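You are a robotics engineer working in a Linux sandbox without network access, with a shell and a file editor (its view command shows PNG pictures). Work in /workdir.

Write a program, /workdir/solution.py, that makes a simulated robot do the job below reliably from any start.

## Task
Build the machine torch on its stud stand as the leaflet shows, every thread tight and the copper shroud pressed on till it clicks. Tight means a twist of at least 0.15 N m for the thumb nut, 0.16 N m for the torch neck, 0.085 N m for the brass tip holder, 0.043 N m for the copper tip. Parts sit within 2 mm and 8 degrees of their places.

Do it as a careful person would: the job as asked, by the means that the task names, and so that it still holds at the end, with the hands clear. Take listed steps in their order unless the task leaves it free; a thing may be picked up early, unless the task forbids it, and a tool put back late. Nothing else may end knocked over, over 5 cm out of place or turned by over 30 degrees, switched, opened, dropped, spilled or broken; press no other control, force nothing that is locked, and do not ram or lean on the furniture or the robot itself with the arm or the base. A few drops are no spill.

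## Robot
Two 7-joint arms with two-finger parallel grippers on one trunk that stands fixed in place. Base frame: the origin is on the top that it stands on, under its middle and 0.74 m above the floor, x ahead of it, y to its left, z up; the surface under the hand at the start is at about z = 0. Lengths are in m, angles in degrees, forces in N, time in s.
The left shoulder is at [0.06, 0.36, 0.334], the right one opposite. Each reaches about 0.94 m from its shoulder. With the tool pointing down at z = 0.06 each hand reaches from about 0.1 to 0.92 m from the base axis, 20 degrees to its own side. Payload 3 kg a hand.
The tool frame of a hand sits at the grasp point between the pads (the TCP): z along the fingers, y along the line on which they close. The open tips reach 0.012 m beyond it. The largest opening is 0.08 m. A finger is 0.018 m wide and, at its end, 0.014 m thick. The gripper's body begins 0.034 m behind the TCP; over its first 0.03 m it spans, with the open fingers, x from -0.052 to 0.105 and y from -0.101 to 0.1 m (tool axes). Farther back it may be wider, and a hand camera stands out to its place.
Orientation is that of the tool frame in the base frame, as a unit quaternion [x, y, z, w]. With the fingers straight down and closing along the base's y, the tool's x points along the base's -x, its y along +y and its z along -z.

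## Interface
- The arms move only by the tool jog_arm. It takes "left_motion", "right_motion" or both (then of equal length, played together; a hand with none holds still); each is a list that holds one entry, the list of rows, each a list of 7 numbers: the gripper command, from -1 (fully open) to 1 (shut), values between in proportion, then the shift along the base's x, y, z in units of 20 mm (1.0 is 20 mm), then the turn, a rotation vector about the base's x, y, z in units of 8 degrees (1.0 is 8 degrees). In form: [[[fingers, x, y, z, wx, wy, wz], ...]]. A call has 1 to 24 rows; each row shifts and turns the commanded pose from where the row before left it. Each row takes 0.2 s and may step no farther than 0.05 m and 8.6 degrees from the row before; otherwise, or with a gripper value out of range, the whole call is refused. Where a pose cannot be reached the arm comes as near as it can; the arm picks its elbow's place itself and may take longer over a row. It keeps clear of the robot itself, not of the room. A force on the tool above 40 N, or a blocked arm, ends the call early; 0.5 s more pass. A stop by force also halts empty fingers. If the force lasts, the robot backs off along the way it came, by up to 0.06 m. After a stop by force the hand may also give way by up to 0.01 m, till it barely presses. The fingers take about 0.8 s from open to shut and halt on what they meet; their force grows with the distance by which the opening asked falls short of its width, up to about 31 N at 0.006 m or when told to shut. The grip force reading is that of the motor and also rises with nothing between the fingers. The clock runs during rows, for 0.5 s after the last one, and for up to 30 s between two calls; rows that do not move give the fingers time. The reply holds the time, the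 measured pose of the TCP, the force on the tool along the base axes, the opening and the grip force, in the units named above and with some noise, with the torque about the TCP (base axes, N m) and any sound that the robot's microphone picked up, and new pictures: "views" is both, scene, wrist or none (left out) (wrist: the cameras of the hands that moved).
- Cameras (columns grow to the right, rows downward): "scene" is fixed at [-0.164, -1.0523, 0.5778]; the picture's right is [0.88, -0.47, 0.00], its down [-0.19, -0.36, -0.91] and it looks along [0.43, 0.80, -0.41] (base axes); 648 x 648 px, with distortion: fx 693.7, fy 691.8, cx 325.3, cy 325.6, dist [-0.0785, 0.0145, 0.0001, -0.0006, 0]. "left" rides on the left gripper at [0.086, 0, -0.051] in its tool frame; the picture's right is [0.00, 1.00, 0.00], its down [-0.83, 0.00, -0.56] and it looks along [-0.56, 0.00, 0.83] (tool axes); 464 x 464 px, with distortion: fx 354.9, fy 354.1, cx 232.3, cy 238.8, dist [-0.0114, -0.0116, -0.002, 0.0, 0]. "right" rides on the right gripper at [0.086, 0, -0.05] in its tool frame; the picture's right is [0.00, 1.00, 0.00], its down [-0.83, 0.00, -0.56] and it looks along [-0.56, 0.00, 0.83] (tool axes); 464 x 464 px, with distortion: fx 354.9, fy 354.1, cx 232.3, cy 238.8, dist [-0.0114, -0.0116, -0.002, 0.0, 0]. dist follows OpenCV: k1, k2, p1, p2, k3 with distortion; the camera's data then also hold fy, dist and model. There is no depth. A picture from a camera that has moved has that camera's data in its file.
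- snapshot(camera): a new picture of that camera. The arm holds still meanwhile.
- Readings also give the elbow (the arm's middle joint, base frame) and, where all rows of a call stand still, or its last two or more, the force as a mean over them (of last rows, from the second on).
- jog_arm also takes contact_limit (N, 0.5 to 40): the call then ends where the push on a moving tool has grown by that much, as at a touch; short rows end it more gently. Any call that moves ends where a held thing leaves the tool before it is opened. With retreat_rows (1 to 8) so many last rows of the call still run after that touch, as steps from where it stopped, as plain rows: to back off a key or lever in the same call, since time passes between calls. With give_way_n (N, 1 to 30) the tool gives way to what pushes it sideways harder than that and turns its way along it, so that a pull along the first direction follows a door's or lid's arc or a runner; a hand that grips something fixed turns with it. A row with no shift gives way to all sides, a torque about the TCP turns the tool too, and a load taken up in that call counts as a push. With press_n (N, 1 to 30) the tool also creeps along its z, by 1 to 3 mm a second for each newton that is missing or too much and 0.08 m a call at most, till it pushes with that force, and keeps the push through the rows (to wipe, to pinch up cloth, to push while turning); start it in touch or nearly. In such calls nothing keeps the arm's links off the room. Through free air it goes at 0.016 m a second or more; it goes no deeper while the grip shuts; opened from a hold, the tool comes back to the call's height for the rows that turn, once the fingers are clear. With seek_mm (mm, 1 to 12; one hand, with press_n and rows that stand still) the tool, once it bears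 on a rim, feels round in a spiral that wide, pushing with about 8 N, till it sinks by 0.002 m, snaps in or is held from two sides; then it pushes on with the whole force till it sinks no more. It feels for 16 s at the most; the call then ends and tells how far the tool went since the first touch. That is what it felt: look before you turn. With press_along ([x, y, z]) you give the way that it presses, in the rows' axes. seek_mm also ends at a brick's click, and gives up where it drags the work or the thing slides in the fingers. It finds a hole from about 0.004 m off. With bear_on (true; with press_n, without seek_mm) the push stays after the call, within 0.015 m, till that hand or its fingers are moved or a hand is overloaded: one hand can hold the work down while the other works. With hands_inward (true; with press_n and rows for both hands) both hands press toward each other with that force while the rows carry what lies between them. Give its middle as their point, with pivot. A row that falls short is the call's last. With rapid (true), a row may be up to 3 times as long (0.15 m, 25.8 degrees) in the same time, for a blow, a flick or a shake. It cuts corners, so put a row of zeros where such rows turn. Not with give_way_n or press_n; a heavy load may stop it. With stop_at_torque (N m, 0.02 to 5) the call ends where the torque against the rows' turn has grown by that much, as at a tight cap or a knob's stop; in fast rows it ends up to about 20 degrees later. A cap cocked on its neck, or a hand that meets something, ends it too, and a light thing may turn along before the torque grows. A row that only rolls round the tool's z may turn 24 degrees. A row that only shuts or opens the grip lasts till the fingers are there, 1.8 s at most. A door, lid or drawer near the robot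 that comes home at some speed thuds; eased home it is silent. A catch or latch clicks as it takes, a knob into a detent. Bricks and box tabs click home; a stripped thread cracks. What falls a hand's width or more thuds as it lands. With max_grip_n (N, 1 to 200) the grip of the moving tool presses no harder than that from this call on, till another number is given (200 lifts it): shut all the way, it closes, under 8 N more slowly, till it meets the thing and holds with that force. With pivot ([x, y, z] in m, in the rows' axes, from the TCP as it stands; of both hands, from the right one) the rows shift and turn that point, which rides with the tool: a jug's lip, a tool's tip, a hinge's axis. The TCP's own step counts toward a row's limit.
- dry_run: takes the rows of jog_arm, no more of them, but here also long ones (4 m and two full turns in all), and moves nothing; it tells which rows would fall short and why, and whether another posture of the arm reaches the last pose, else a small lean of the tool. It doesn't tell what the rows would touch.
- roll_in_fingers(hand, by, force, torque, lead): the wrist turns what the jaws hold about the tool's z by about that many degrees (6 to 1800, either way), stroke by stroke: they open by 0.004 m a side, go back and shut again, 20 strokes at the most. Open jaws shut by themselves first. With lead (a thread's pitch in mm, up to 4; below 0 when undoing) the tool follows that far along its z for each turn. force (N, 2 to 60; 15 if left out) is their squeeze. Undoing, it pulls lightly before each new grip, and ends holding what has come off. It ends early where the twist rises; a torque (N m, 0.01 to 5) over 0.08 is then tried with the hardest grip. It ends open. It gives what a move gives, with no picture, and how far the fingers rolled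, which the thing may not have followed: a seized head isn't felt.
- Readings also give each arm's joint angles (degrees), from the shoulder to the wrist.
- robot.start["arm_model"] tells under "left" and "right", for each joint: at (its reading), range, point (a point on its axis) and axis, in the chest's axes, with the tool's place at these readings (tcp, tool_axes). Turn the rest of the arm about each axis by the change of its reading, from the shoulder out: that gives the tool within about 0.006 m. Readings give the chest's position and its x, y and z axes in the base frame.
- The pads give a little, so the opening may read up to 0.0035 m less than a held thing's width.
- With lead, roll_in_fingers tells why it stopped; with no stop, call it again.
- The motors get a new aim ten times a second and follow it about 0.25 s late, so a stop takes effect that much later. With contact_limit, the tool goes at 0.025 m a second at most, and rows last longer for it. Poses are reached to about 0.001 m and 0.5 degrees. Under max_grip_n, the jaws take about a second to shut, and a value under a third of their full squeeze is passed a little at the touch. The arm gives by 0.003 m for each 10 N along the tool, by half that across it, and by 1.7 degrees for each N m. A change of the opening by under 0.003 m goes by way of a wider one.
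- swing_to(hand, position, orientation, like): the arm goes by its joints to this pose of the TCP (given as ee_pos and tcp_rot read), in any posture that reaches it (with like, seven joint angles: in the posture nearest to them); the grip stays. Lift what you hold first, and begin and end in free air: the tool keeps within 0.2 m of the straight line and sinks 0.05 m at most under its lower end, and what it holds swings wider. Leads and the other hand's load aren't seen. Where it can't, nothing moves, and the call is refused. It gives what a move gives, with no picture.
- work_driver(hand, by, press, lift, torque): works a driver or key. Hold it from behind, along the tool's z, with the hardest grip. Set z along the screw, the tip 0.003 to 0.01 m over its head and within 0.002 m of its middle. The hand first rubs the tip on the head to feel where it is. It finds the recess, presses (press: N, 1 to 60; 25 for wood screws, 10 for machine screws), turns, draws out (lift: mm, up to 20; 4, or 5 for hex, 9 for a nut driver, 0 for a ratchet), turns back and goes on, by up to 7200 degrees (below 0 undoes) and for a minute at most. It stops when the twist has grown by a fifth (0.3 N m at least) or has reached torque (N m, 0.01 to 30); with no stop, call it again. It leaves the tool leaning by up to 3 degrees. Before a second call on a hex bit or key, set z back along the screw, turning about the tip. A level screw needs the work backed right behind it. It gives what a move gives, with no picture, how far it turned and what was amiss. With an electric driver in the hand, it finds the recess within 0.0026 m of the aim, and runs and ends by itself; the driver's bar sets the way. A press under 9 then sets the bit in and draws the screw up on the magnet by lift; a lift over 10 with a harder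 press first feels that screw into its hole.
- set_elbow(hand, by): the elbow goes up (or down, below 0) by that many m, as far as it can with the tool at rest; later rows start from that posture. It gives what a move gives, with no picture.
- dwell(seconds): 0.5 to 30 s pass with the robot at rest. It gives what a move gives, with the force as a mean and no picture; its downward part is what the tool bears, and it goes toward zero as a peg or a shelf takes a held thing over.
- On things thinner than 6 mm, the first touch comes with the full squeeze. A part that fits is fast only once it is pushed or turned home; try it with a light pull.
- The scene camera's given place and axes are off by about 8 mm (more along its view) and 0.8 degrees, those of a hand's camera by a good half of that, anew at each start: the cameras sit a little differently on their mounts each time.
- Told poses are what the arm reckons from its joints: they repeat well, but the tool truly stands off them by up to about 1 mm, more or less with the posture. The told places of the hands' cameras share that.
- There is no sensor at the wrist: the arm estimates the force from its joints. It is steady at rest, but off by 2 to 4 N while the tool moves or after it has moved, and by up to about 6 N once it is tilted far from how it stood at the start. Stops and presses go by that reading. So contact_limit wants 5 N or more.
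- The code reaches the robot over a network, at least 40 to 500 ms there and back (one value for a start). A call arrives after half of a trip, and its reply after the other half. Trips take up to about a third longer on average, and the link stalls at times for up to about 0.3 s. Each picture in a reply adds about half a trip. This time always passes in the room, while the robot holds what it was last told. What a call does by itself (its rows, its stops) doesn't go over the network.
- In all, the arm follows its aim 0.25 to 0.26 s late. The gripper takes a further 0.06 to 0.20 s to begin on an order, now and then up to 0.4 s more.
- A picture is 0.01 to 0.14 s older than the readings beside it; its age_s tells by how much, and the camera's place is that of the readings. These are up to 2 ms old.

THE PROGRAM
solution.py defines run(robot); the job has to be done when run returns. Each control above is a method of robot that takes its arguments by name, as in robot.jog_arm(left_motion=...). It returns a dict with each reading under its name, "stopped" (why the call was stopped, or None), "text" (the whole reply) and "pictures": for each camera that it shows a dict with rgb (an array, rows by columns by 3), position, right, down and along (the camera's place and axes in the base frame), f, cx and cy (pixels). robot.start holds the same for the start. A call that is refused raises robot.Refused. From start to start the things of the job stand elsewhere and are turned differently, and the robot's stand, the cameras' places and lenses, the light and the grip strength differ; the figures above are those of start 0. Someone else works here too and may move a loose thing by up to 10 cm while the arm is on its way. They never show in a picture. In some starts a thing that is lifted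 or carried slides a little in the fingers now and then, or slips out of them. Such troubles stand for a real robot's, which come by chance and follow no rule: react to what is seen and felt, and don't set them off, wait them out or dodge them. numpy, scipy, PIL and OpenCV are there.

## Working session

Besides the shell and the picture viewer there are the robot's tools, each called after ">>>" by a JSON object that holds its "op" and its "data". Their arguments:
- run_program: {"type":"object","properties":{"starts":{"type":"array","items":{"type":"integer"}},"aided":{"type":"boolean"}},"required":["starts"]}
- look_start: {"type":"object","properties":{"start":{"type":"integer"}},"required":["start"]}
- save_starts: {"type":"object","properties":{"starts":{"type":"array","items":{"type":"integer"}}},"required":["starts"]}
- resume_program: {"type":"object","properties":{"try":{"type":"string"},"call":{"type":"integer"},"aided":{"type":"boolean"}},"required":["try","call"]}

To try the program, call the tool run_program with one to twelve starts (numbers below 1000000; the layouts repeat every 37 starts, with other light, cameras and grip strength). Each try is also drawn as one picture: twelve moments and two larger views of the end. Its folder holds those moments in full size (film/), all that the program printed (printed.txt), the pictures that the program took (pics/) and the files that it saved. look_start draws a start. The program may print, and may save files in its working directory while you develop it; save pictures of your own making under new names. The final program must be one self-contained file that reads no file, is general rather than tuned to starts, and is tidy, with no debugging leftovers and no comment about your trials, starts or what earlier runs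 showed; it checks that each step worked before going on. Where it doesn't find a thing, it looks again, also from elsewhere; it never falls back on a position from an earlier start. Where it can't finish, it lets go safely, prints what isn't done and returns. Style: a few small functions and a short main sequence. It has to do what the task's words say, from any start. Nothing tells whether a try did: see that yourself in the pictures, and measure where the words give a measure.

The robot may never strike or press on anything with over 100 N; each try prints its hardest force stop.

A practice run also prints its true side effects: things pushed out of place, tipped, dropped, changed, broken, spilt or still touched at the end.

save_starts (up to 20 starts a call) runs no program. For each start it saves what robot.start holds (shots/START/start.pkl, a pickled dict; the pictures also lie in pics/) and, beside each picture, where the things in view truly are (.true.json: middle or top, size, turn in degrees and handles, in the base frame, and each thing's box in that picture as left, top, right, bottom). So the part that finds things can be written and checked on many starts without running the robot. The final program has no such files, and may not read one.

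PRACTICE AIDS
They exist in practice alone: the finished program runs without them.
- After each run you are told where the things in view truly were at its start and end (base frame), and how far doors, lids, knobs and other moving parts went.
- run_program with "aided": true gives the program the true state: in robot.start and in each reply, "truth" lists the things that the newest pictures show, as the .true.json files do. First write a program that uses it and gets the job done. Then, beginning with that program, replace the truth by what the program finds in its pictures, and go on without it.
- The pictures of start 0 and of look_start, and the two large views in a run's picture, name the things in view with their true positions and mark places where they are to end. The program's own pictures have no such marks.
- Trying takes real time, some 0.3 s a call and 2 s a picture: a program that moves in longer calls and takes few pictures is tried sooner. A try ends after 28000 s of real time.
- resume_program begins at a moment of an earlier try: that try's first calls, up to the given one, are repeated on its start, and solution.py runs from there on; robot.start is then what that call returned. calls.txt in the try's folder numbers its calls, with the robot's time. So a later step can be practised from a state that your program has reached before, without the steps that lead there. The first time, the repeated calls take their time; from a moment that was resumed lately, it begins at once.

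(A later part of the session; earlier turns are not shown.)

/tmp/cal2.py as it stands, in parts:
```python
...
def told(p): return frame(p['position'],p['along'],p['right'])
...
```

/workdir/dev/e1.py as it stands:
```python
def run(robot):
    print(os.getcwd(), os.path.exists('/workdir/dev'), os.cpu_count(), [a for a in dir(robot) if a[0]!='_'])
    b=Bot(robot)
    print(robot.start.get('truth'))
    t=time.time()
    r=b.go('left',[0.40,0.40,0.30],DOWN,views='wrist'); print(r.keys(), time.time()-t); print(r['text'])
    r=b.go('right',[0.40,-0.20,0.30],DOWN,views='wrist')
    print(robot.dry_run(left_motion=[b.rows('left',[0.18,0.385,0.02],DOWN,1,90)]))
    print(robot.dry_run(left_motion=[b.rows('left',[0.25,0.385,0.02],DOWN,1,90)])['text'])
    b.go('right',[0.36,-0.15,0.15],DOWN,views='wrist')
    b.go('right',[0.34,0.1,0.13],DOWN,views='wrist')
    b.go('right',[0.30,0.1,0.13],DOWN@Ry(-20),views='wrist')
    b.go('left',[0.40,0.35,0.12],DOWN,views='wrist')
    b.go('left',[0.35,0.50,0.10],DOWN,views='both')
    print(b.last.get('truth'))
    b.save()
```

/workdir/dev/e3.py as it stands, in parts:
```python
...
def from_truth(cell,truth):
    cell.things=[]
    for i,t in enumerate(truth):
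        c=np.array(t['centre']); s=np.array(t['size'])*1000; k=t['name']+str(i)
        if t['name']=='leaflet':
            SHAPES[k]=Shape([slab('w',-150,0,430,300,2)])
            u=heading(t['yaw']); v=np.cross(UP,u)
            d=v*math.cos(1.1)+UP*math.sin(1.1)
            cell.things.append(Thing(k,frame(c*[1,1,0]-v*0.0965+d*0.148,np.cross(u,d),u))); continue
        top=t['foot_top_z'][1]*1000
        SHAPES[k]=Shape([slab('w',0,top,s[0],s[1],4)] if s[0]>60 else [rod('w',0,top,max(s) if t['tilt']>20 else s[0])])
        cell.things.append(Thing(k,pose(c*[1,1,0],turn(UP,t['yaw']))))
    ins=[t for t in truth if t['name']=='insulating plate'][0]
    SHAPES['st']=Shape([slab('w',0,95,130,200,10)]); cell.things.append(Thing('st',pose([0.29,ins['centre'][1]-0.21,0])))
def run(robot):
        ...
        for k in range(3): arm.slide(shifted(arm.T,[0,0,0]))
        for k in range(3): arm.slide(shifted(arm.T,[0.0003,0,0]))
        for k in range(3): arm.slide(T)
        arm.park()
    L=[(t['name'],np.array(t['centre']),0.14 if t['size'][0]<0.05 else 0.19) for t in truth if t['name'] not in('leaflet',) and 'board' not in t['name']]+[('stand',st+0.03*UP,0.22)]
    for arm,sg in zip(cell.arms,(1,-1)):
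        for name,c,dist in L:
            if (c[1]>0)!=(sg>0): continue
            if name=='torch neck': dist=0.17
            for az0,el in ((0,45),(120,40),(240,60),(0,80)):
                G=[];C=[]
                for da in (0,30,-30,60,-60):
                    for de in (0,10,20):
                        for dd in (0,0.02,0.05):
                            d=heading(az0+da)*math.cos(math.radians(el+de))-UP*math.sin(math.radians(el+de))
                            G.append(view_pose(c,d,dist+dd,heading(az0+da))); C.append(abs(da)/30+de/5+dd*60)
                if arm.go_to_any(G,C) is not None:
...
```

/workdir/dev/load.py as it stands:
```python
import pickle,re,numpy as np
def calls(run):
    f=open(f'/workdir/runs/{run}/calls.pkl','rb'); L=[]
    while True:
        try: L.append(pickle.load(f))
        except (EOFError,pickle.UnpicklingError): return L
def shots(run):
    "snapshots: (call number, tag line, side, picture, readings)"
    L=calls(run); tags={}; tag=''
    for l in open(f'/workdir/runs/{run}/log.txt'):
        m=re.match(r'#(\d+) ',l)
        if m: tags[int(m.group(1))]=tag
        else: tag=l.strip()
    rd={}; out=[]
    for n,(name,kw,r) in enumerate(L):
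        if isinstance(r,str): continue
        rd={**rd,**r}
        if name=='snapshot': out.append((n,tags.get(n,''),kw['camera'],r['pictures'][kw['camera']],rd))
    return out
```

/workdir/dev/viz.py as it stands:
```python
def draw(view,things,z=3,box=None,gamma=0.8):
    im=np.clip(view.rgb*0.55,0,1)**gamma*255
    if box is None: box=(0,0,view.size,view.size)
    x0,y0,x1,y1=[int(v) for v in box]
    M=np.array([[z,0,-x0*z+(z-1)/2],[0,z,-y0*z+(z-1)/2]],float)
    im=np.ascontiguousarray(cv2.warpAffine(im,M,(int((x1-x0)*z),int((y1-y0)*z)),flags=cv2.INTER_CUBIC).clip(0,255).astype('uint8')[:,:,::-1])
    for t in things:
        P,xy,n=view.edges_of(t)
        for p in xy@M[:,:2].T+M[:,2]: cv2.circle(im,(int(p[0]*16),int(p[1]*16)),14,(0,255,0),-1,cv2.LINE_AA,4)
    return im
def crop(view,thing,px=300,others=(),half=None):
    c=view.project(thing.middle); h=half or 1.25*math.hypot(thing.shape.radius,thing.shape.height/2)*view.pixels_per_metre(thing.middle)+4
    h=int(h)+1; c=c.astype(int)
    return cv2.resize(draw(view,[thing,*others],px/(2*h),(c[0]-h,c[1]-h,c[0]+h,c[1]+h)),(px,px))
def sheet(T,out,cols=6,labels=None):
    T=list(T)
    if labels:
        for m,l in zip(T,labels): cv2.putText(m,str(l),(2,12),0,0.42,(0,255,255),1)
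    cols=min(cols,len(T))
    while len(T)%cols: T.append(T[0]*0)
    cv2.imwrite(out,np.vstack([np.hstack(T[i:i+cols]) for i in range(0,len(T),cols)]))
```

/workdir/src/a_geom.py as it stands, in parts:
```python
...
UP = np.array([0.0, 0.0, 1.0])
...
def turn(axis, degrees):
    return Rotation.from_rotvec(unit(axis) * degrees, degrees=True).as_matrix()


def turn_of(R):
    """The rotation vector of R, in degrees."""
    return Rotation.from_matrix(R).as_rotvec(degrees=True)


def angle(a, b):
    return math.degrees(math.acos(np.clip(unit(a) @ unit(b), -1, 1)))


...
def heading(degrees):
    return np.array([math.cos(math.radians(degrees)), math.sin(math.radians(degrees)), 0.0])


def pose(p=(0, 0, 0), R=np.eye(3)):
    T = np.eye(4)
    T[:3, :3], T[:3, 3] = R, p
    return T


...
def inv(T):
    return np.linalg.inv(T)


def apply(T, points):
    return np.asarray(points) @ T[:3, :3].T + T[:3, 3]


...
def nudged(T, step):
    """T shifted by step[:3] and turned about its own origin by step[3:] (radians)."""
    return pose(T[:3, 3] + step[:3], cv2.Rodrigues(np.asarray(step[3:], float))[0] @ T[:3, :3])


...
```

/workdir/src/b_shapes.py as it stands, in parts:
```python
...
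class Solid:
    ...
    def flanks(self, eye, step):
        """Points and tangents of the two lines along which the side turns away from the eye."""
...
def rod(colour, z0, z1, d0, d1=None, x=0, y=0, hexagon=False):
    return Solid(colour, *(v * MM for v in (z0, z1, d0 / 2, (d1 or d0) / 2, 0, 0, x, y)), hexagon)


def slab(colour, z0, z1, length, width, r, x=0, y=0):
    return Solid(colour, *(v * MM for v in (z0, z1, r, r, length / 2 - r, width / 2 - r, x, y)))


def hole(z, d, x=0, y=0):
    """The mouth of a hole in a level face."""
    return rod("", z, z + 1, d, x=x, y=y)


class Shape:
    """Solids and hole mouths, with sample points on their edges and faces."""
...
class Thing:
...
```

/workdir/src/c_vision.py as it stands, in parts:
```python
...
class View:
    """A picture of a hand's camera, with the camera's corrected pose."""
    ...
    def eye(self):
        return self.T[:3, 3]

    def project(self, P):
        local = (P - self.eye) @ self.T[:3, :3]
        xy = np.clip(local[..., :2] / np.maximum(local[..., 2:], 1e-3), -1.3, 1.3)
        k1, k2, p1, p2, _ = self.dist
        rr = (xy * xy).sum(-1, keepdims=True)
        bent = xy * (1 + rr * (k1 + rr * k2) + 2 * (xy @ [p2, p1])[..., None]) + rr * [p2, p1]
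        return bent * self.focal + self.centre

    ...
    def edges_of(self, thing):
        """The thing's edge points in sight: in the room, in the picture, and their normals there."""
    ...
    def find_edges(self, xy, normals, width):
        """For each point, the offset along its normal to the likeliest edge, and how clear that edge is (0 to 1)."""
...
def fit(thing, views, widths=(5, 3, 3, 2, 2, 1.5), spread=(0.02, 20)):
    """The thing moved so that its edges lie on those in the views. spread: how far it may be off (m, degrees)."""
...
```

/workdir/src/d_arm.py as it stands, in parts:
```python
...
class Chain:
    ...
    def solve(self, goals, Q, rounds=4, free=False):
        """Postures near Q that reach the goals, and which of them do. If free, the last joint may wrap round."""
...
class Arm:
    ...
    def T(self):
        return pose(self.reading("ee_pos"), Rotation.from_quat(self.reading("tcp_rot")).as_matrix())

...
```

View /tmp/a.png

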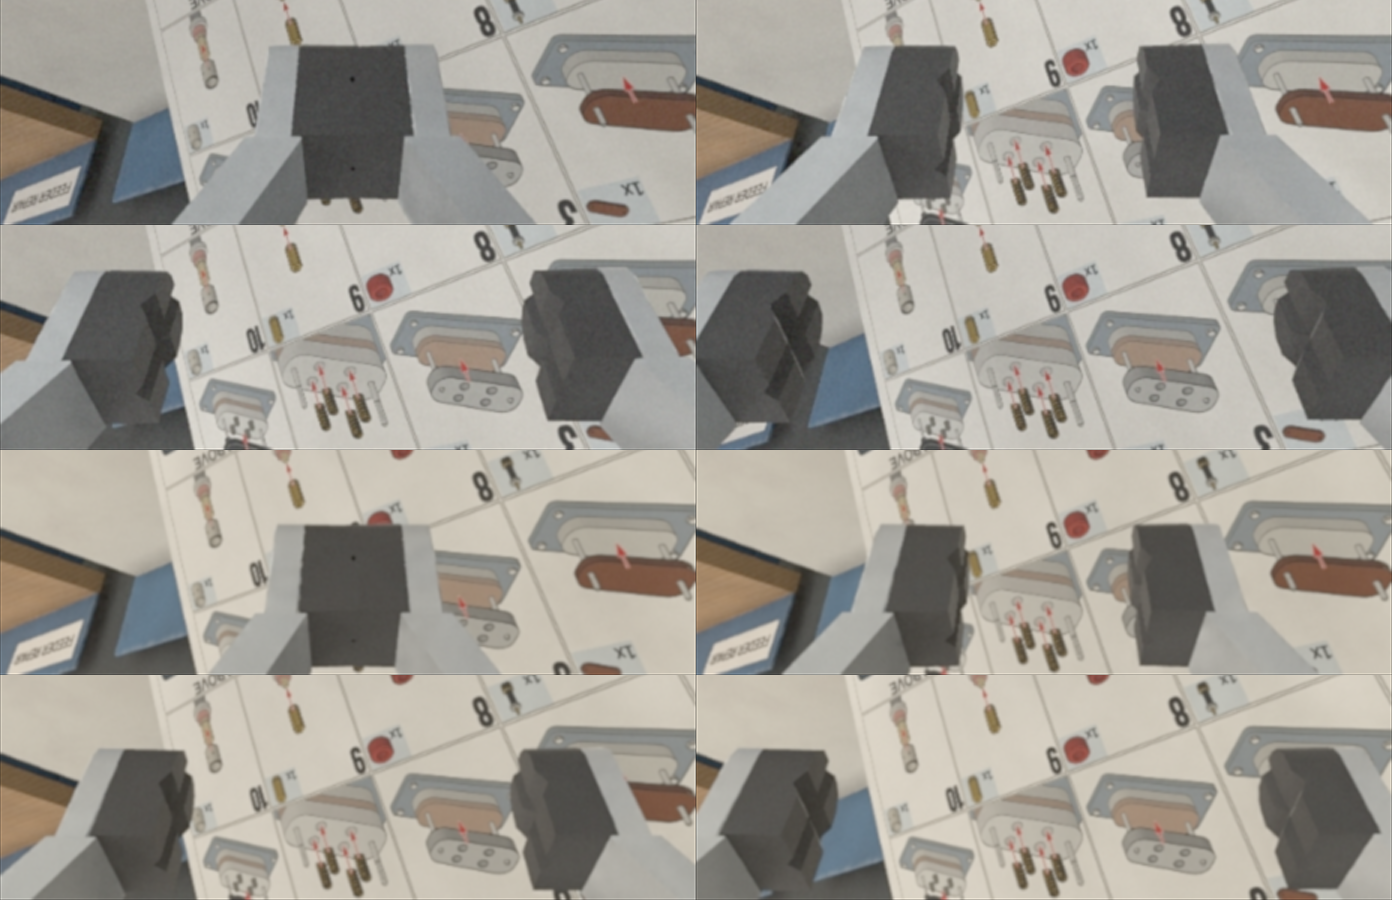

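```bash
cd /workdir; cat > dev/dims.py <<'E'
import sys,time,itertools,os; sys.path.insert(0,'/workdir/dev')
from load import *
exec(''.join(open('/workdir/'+f).read() for f in ('src/a_geom.py','src/b_shapes.py','src/c_vision.py','dev/viz.py')))
from scipy.spatial import cKDTree
np.set_printoptions(precision=2,suppress=True,linewidth=200)
def two(z,d,s): return [hole(z,d,x) for x in (-s,s)]
B={
'insulating plate':(dict(L=122,W=50,H=8,r=21,d=7,s=48),lambda L,W,H,r,d,s:Shape([slab('brown',0,H,L,W,r)],two(H,d,s))),
'spring housing':(dict(L=122,W=50,H=16,r=21,d=7,s=48,px=19,py=12,pd=13),lambda L,W,H,r,d,s,px,py,pd:Shape([slab('steel',0,H,L,W,r)],two(H,d,s)+[hole(H,pd,x,y) for x in(-px,px) for y in(-py,py)])),
'neck plate':(dict(L=122,W=50,H=16,r=21,d=7,s=48,bd=26,bh=22,sd=12,top=38),lambda L,W,H,r,d,s,bd,bh,sd,top:Shape([slab('black',0,H,L,W,r),rod('black',H,bh,bd),rod('brass',bh,top,sd)],two(H,d,s))),
'stand':(dict(BL=170,BW=76,BH=8,Br=8,L=122,W=50,H=20,r=21,s=48,sd=6,top=88,bx=74,by=28,bd=11,bh=12),lambda BL,BW,BH,Br,L,W,H,r,s,sd,top,bx,by,bd,bh:Shape([slab('blue',0,BH,BL,BW,Br),slab('steel',BH,H,L,W,r)]+[rod('steel',H,top,sd,x=x) for x in(-s,s)]+[rod('steel',BH,bh,bd,x=x,y=y) for x in(-bx,bx) for y in(-by,by)])),
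'die spring':(dict(H=24,D=12,d=7.5),lambda H,D,d:Shape([rod('yellow',0,H,D)],[hole(H,d),hole(0,d)])),
'thumb nut':(dict(c=5,cd=12,H=15,D=22,d=6.5),lambda c,cd,H,D,d:Shape([rod('steel',0,c,cd),rod('steel',c,H,D)],[hole(H,d),hole(0,d)])),
'torch neck':(dict(D=29,h=18,bd=18,f0=60,f1=65,fd=28,sd=8,top=85),lambda D,h,bd,f0,f1,fd,sd,top:Shape([rod('brass',0,h,D),rod('black',h,f0,bd),rod('steel',f0,f1,fd),rod('brass',f1,top,sd)],[hole(0,12.5)])),
'insulator ring':(dict(H=9,D=20,d=9),lambda H,D,d:Shape([rod('red',0,H,D)],[hole(H,d),hole(0,d)])),
'brass tip holder':(dict(H=24,D=12,d=6),lambda H,D,d:Shape([rod('brass',0,H,D,hexagon=True)],[hole(H,d),hole(0,8)])),
'gas diffuser':(dict(H=20,D=21,d=15),lambda H,D,d:Shape([rod('white',0,H,D)],[hole(H,d),hole(0,d)])),
'copper tip':(dict(s=7,sd=6,D=10,k=23,H=29,td=5.5),lambda s,sd,D,k,H,td:Shape([rod('copper',0,s,sd),rod('copper',s,k,D),rod('copper',k,H,D,td)])),
'copper shroud':(dict(D=27,k=36,H=58,td=19,d=14),lambda D,k,H,td,d:Shape([rod('copper',0,k,D),rod('copper',k,H,D,td)],[hole(H,d),hole(0,23)])),
}
PAR={k:dict(v[0]) for k,v in B.items()}
if os.path.exists('/tmp/par.pkl'): PAR.update(pickle.load(open('/tmp/par.pkl','rb')))
SHAPES={k:B[k][1](**PAR[k]) for k in B}
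def support(t,views):
    s=0
    for v in views:
        P,xy,n=v.edges_of(t)
        if len(P)>4:
            o,c=v.find_edges(xy,n,2); s+=(c*np.exp(-o**2)-0.3).sum()
    return s
def build():
    items=[]; mounts={}
    for run in ('006_start33','006_start3'):
        S=shots(run); truth=calls(run)[0][2]['truth']
        for side in ('left','right'):
            m=pickle.load(open(f'/tmp/mount_{run}_{side}.pkl','rb')); m[2]=0; mounts[run,side]=nudged(np.eye(4),m)
        G={}
        for n,tag,side,p,rd in S:
            if tag.startswith('PART'):
                key=tag[5:tag.index(']')]; v=View(p,mounts[run,side],130); v.key=(run,side); v.n=n; v.free[330:]=0; G.setdefault(key,[]).append(v)
        for key,V in G.items():
            name=key[:key.index('[')].strip(); c=np.array(key[key.index('[')+1:].split(),float)
            if name=='stand':
                H=[Thing(name,pose(c*[1,1,0]+[dx,dy,0],turn(UP,90+a))) for dx in np.arange(-.03,.031,.01) for dy in np.arange(-.03,.031,.01) for a in (0,)]
                H=[fit(h,V[-1:],(12,8,5),(0.02,0.02,1e-4,1e-3,1e-3,0.3)) for h in H]
            else:
                t=[t for t in truth if t['name']==name and np.allclose(t['centre'],c)][0]; h=SHAPES[name].height
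                R=[turn(UP,t['yaw'])] if t['tilt']==0 else [turn(heading(a),t['tilt'])@turn(UP,t['yaw']) for a in range(0,360,20)]
                if 'holder' in name: R=[turn(UP,a) for a in (0,15,30,45)]
                H=[fit(Thing(name,pose(c,r)@pose([0,0,-h/2])),V,(8,5,3)) for r in R]
            t=max(H,key=lambda h:support(h,V)); items.append([fit(t,V),V,c])
    return items,mounts
if __name__=='__main__':
    items,mounts=build(); pickle.dump(([(t.kind,t.T,c) for t,V,c in items],mounts),open('/tmp/items.pkl','wb'))
    for t,V,c in items: print(t.kind,len(V),(t.middle-c)*1000,round(angle(t.axis,UP),1))
    sheet([crop(V[i],t,230) for t,V,c in items[:14] for i in (0,-1)],'/tmp/a.png',7)
E
time python3 dev/dims.py
```

```text
insulating plate 3 [ 0.23 -2.11  2.04] 2.9
spring housing 4 [-0.68  0.31  0.89] 0.8
die spring 1 [ 0.05  0.23 -7.85] 0.5
die spring 4 [-1.17  0.37  0.03] 1.1
die spring 3 [-0.22  0.44 -0.96] 84.2
die spring 2 [-0.75  0.61 -0.33] 1.3
neck plate 4 [-0.95  0.63  1.44] 0.6
stand 4 [-0.98 18.13 14.24] 0.4
insulator ring 4 [ 0.28  0.11 -0.61] 5.4
gas diffuser 4 [ 0.47 -0.86 -0.45] 4.1
thumb nut 1 [  0.03   0.42 -14.48] 92.0
thumb nut 1 [  0.72   0.6  -10.39] 176.0
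torch neck 4 [ 0.39 -0.02  2.36] 1.3
brass tip holder 4 [-0.27 -0.12 -0.54] 0.4
copper tip 1 [  2.62   0.16 -14.91] 0.2
copper shroud 4 [-0.03  0.19 -1.07] 62.0
insulating plate 3 [ 0.43 -1.91  2.74] 4.0
spring housing 4 [0.32 0.06 0.12] 6.1
die spring 4 [-0.34 -0.56 -0.86] 0.8
die spring 4 [-0.22 -0.77 -1.52] 1.0
die spring 4 [-0.37 -0.6  -0.97] 0.9
die spring 3 [-0.28 -0.12 -1.26] 0.7
neck plate 4 [-0.26 -0.71  1.85] 2.2
thumb nut 2 [ 0.71 -0.89 -0.66] 48.3
stand 4 [-1.56 12.97 14.84] 0.5
insulator ring 4 [ 0.73 -0.09 -1.61] 2.6
gas diffuser 4 [ 1.   -0.04 -0.82] 0.5
thumb nut 4 [ 0.63 -0.2  -1.88] 1.5
torch neck 2 [ 0.33 -0.15  0.02] 0.9
brass tip holder 1 [ 0.68 -0.42  8.04] 4.7
copper tip 4 [ 0.37 -0.58 -0.94] 0.3
copper shroud 4 [ 0.12 -0.33  0.14] 1.2
real	0m8.072s
user	0m7.433s
sys	0m0.755s
```

View /tmp/a.png

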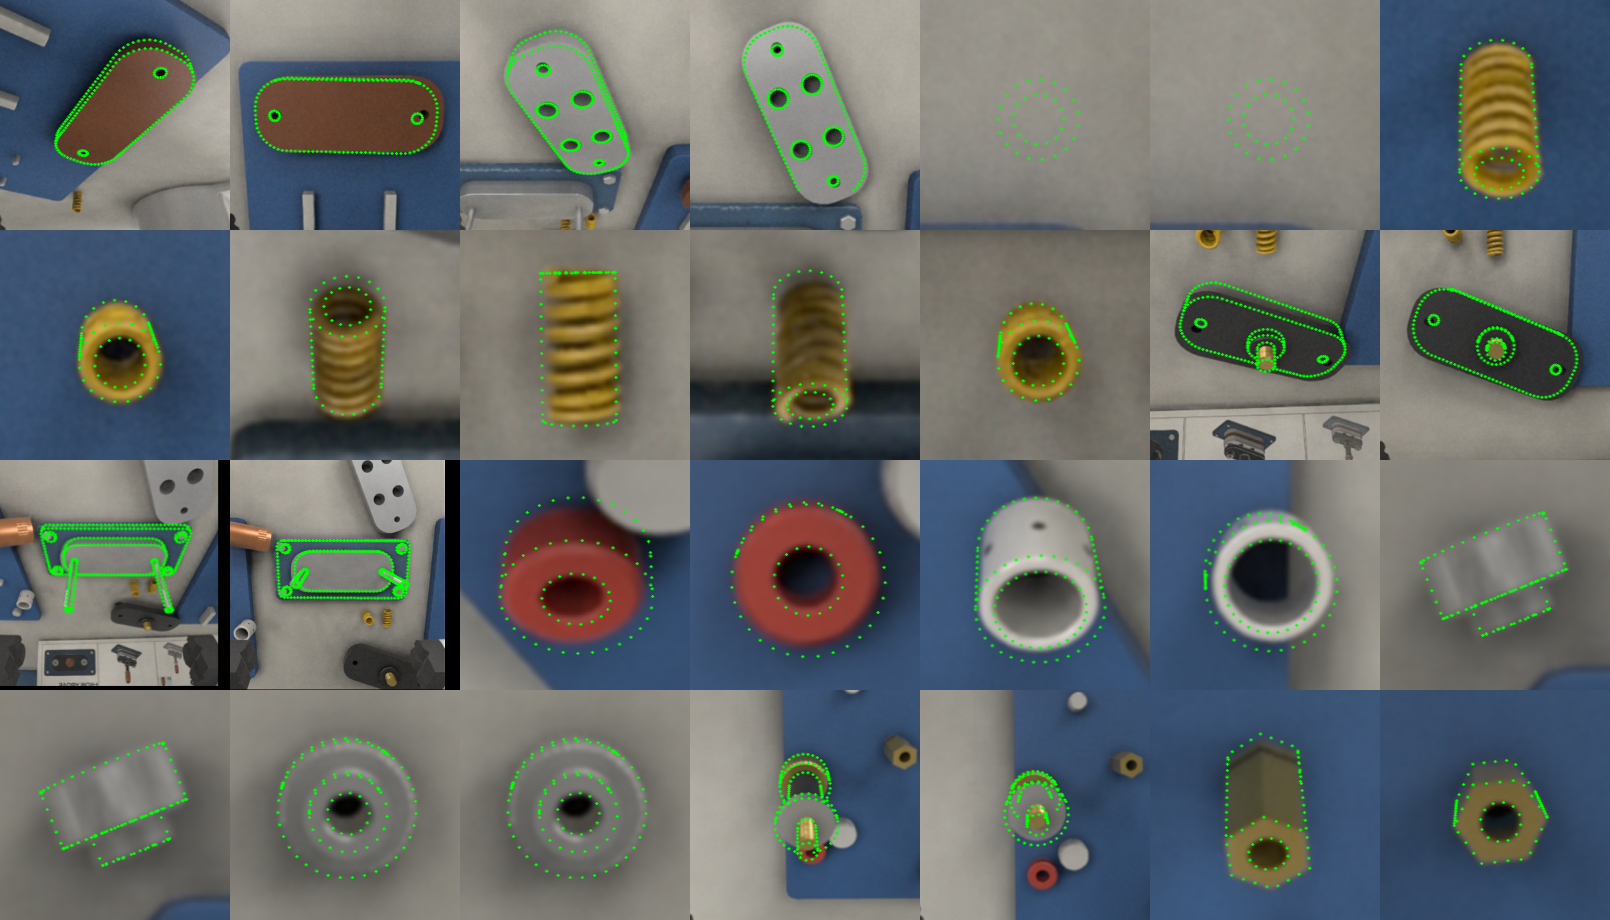

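```bash
cd /workdir; cat > dev/dims2.py <<'E'
exec(open('/workdir/dev/dims.py').read().split("if __name__")[0])
items,mounts=build()
items=[it for it in items if len(it[1])>=2 or it[0].kind=='thumb nut']
keys=list(mounts); pidx={}; n=6*len(keys)
for k in PAR:
    for p in PAR[k]: pidx[k,p]=n; n+=1
base=n; n+=6*len(items); P0={k:dict(B[k][0]) for k in B}
for it,width in enumerate((6,6,5,4,4,3,3,2,2,2,1.5,1.5,1.5,1.5)):
    H=np.zeros((n,n)); g=np.zeros(n); alt={}; rs=[]
    for k in PAR:
        SHAPES[k]=B[k][1](**PAR[k])
        for p in PAR[k]:
            SHAPES[k+'/'+p]=B[k][1](**{**PAR[k],p:PAR[k][p]+0.1})
            i=pidx[k,p]; H[i,i]+=1/2.**2; g[i]+=(P0[k][p]-PAR[k][p])/2.**2
    for j,(t,V,c) in enumerate(items):
        o=base+6*j
        H[o:o+6,o:o+6]+=np.diag([1e4]*3+[30]*3)
        flat=angle(t.axis,UP)<5.5 and t.kind!='spring housing' or angle(t.axis,UP)<3
        if flat:   # upright on a known level
            e=np.cross(t.axis,UP); H[o+3,o+3]+=1e6; H[o+4,o+4]+=1e6; g[o+3:o+5]+=1e6*e[:2]
            lv=min((0,0.012,0.019),key=lambda z:abs(z-t.T[2,3])); H[o+2,o+2]+=1/0.0003**2; g[o+2]+=(lv-t.T[2,3])/0.0003**2
        for v in V:
            v.T=v.told@mounts[v.key]
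            P,xy,nr=v.edges_of(t)
            off,cl=v.find_edges(xy,nr,width)
            push=np.column_stack([((v.project(P+1e-4*e)-xy)*nr).sum(1)*1e4 for e in np.eye(3)])
            Jp=np.hstack([push,np.cross(P-t.T[:3,3],push)])
            pc=push@v.T[:3,:3]; Jm=-np.hstack([pc,np.cross(apply(inv(v.T),P),pc)])
            cols=[];Jd=[]
            L=apply(inv(t.T),P); eye=apply(inv(t.T),v.eye)
            for p in PAR[t.kind]:
                sh=SHAPES[t.kind+'/'+p]
                ln=[(sh.edges,sh.tangents)]+[s.flanks(eye,sh.step) for s in sh.solids]; E,Tn=(np.vstack(a) for a in zip(*ln))
                d,k=cKDTree(E).query(L); dv=E[k]-L; dv-=(dv*Tn[k]).sum(1)[:,None]*Tn[k]
                j_=((dv@t.T[:3,:3].T)*push).sum(1)/0.1; j_[np.linalg.norm(dv,axis=1)>0.00016]=0
                Jd.append(j_); cols.append(pidx[t.kind,p])
            J=np.hstack([Jp,Jm,np.array(Jd).T]); m=6*keys.index(v.key); idx=list(range(o,o+6))+list(range(m,m+6))+cols
            w=cl/(1+(off/(0.35*width))**2)*0.3
            H[np.ix_(idx,idx)]+=J.T@(w[:,None]*J); g[idx]+=J.T@(w*off); rs.append(np.sqrt((w*off**2).sum()/w.sum()))
    for m in range(len(keys)): H[6*m:6*m+6,6*m:6*m+6]+=np.diag([1e5]*3+[1e5]*3)
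    x=np.linalg.solve(H,g)
    for m,k in enumerate(keys): mounts[k]=mounts[k]@nudged(np.eye(4),x[6*m:6*m+6])
    for (k,p),i in pidx.items(): PAR[k][p]+=float(np.clip(x[i],-1.5,1.5))
    for j,itm in enumerate(items): itm[0]=Thing(itm[0].kind,nudged(itm[0].T,x[base+6*j:base+6*j+6]))
print(np.mean(rs))
for k in PAR: print(k,{a:round(b,2) for a,b in PAR[k].items()})
for k in keys: print(k,mounts[k][:3,3]*1000,turn_of(mounts[k][:3,:3]))
print(' '.join(f'{t.kind[-6:]}{((t.middle-c)*1000).round(1)}' for t,V,c in items))
pickle.dump(PAR,open('/tmp/par.pkl','wb')); pickle.dump(mounts,open('/tmp/mounts.pkl','wb'))
pick=[i for i in items if i[0].kind in('neck plate','stand','torch neck','copper tip','copper shroud','insulating plate')]
sheet([crop(V[i],t,400) for t,V,c in pick[:2]+pick[-4:] for i in (0,1)],'/tmp/a.png',4)
E
time python3 dev/dims2.py
```

```text
0.3720172495575933
insulating plate {'L': 122.76, 'W': 50.52, 'H': 7.56, 'r': 20.72, 'd': 6.28, 's': 48.21}
spring housing {'L': 122.53, 'W': 50.41, 'H': 15.95, 'r': 20.45, 'd': 6.26, 's': 48.16, 'px': 19.07, 'py': 11.55, 'pd': 12.56}
neck plate {'L': 122.36, 'W': 50.08, 'H': 21.37, 'r': 20.39, 'd': 6.38, 's': 48.18, 'bd': 24.87, 'bh': 23.81, 'sd': 11.61, 'top': 36.78}
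stand {'BL': 169.19, 'BW': 79.13, 'BH': 7.9, 'Br': 9.08, 'L': 122.27, 'W': 49.99, 'H': 21.22, 'r': 20.33, 's': 48.11, 'sd': 5.9, 'top': 84.65, 'bx': 74.32, 'by': 29.16, 'bd': 10.9, 'bh': 10.66}
die spring {'H': 21.88, 'D': 11.37, 'd': 7.46}
thumb nut {'c': 4.78, 'cd': 13.7, 'H': 14.05, 'D': 21.86, 'd': 6.25}
torch neck {'D': 28.61, 'h': 16.52, 'bd': 17.44, 'f0': 61.43, 'f1': 67.6, 'fd': 27.14, 'sd': 7.69, 'top': 83.84}
insulator ring {'H': 8.02, 'D': 19.72, 'd': 8.4}
brass tip holder {'H': 23.92, 'D': 12.91, 'd': 5.92}
gas diffuser {'H': 19.45, 'D': 20.71, 'd': 15.23}
copper tip {'s': 6.67, 'sd': 5.61, 'D': 9.87, 'k': 22.14, 'H': 28.88, 'td': 5.64}
copper shroud {'D': 27.12, 'k': 37.87, 'H': 58.15, 'td': 19.71, 'd': 14.89}
('006_start33', 'left') [-3.63 -1.75  7.54] [-0.3  -0.25  0.11]
('006_start33', 'right') [-4.79 -1.72 -9.88] [-0.35 -0.09  0.01]
('006_start3', 'left') [-0.4   6.7   8.57] [0.19 0.06 0.36]
('006_start3', 'right') [-0.53 -1.45  2.21] [0.3  0.04 0.15]
 plate[-0.8  0.6 -0.2] ousing[-0.9  0.6 -0.2] spring[-1.   0.4 -0.8] spring[-1.1  0.7 -1.5] spring[-1.1  0.3 -1. ]  plate[-1.   0.5 -0.2] stand[-0.9 15.6 12.4] r ring[-0.5  0.2 -0.6] ffuser[-0.7  0.1 -0.3] mb nut[-0.2  0.2  1. ] mb nut[-1.1 -0.5  0.1] h neck[-0.4  0.3 -0.9] holder[-0.5  0.  -0. ] shroud[-0.3 -0.5 -0.4]  plate[ 0.1 -0.5 -0.5] ousing[ 0.2 -0.6 -0.5] spring[-0.2 -0.6 -1. ] spring[-0.2 -0.8 -0.9] spring[-0.3 -0.6 -1. ] spring[-0.  -0.4 -1. ]  plate[-0.1 -0.7 -0.7] mb nut[ 0.5 -0.9 -0.5] stand[-0.1 14.6 12.1] r ring[ 0.8 -0.  -0.9] ffuser[ 1.  -0.2 -0.2] mb nut[ 0.6 -0.3 -1.1] h neck[ 0.2 -0.2 -1. ] er tip[ 0.4 -0.6 -0.5] shroud[ 0.3 -0.2 -0.1]
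real	0m19.039s
user	0m18.374s
sys	0m0.723s
```

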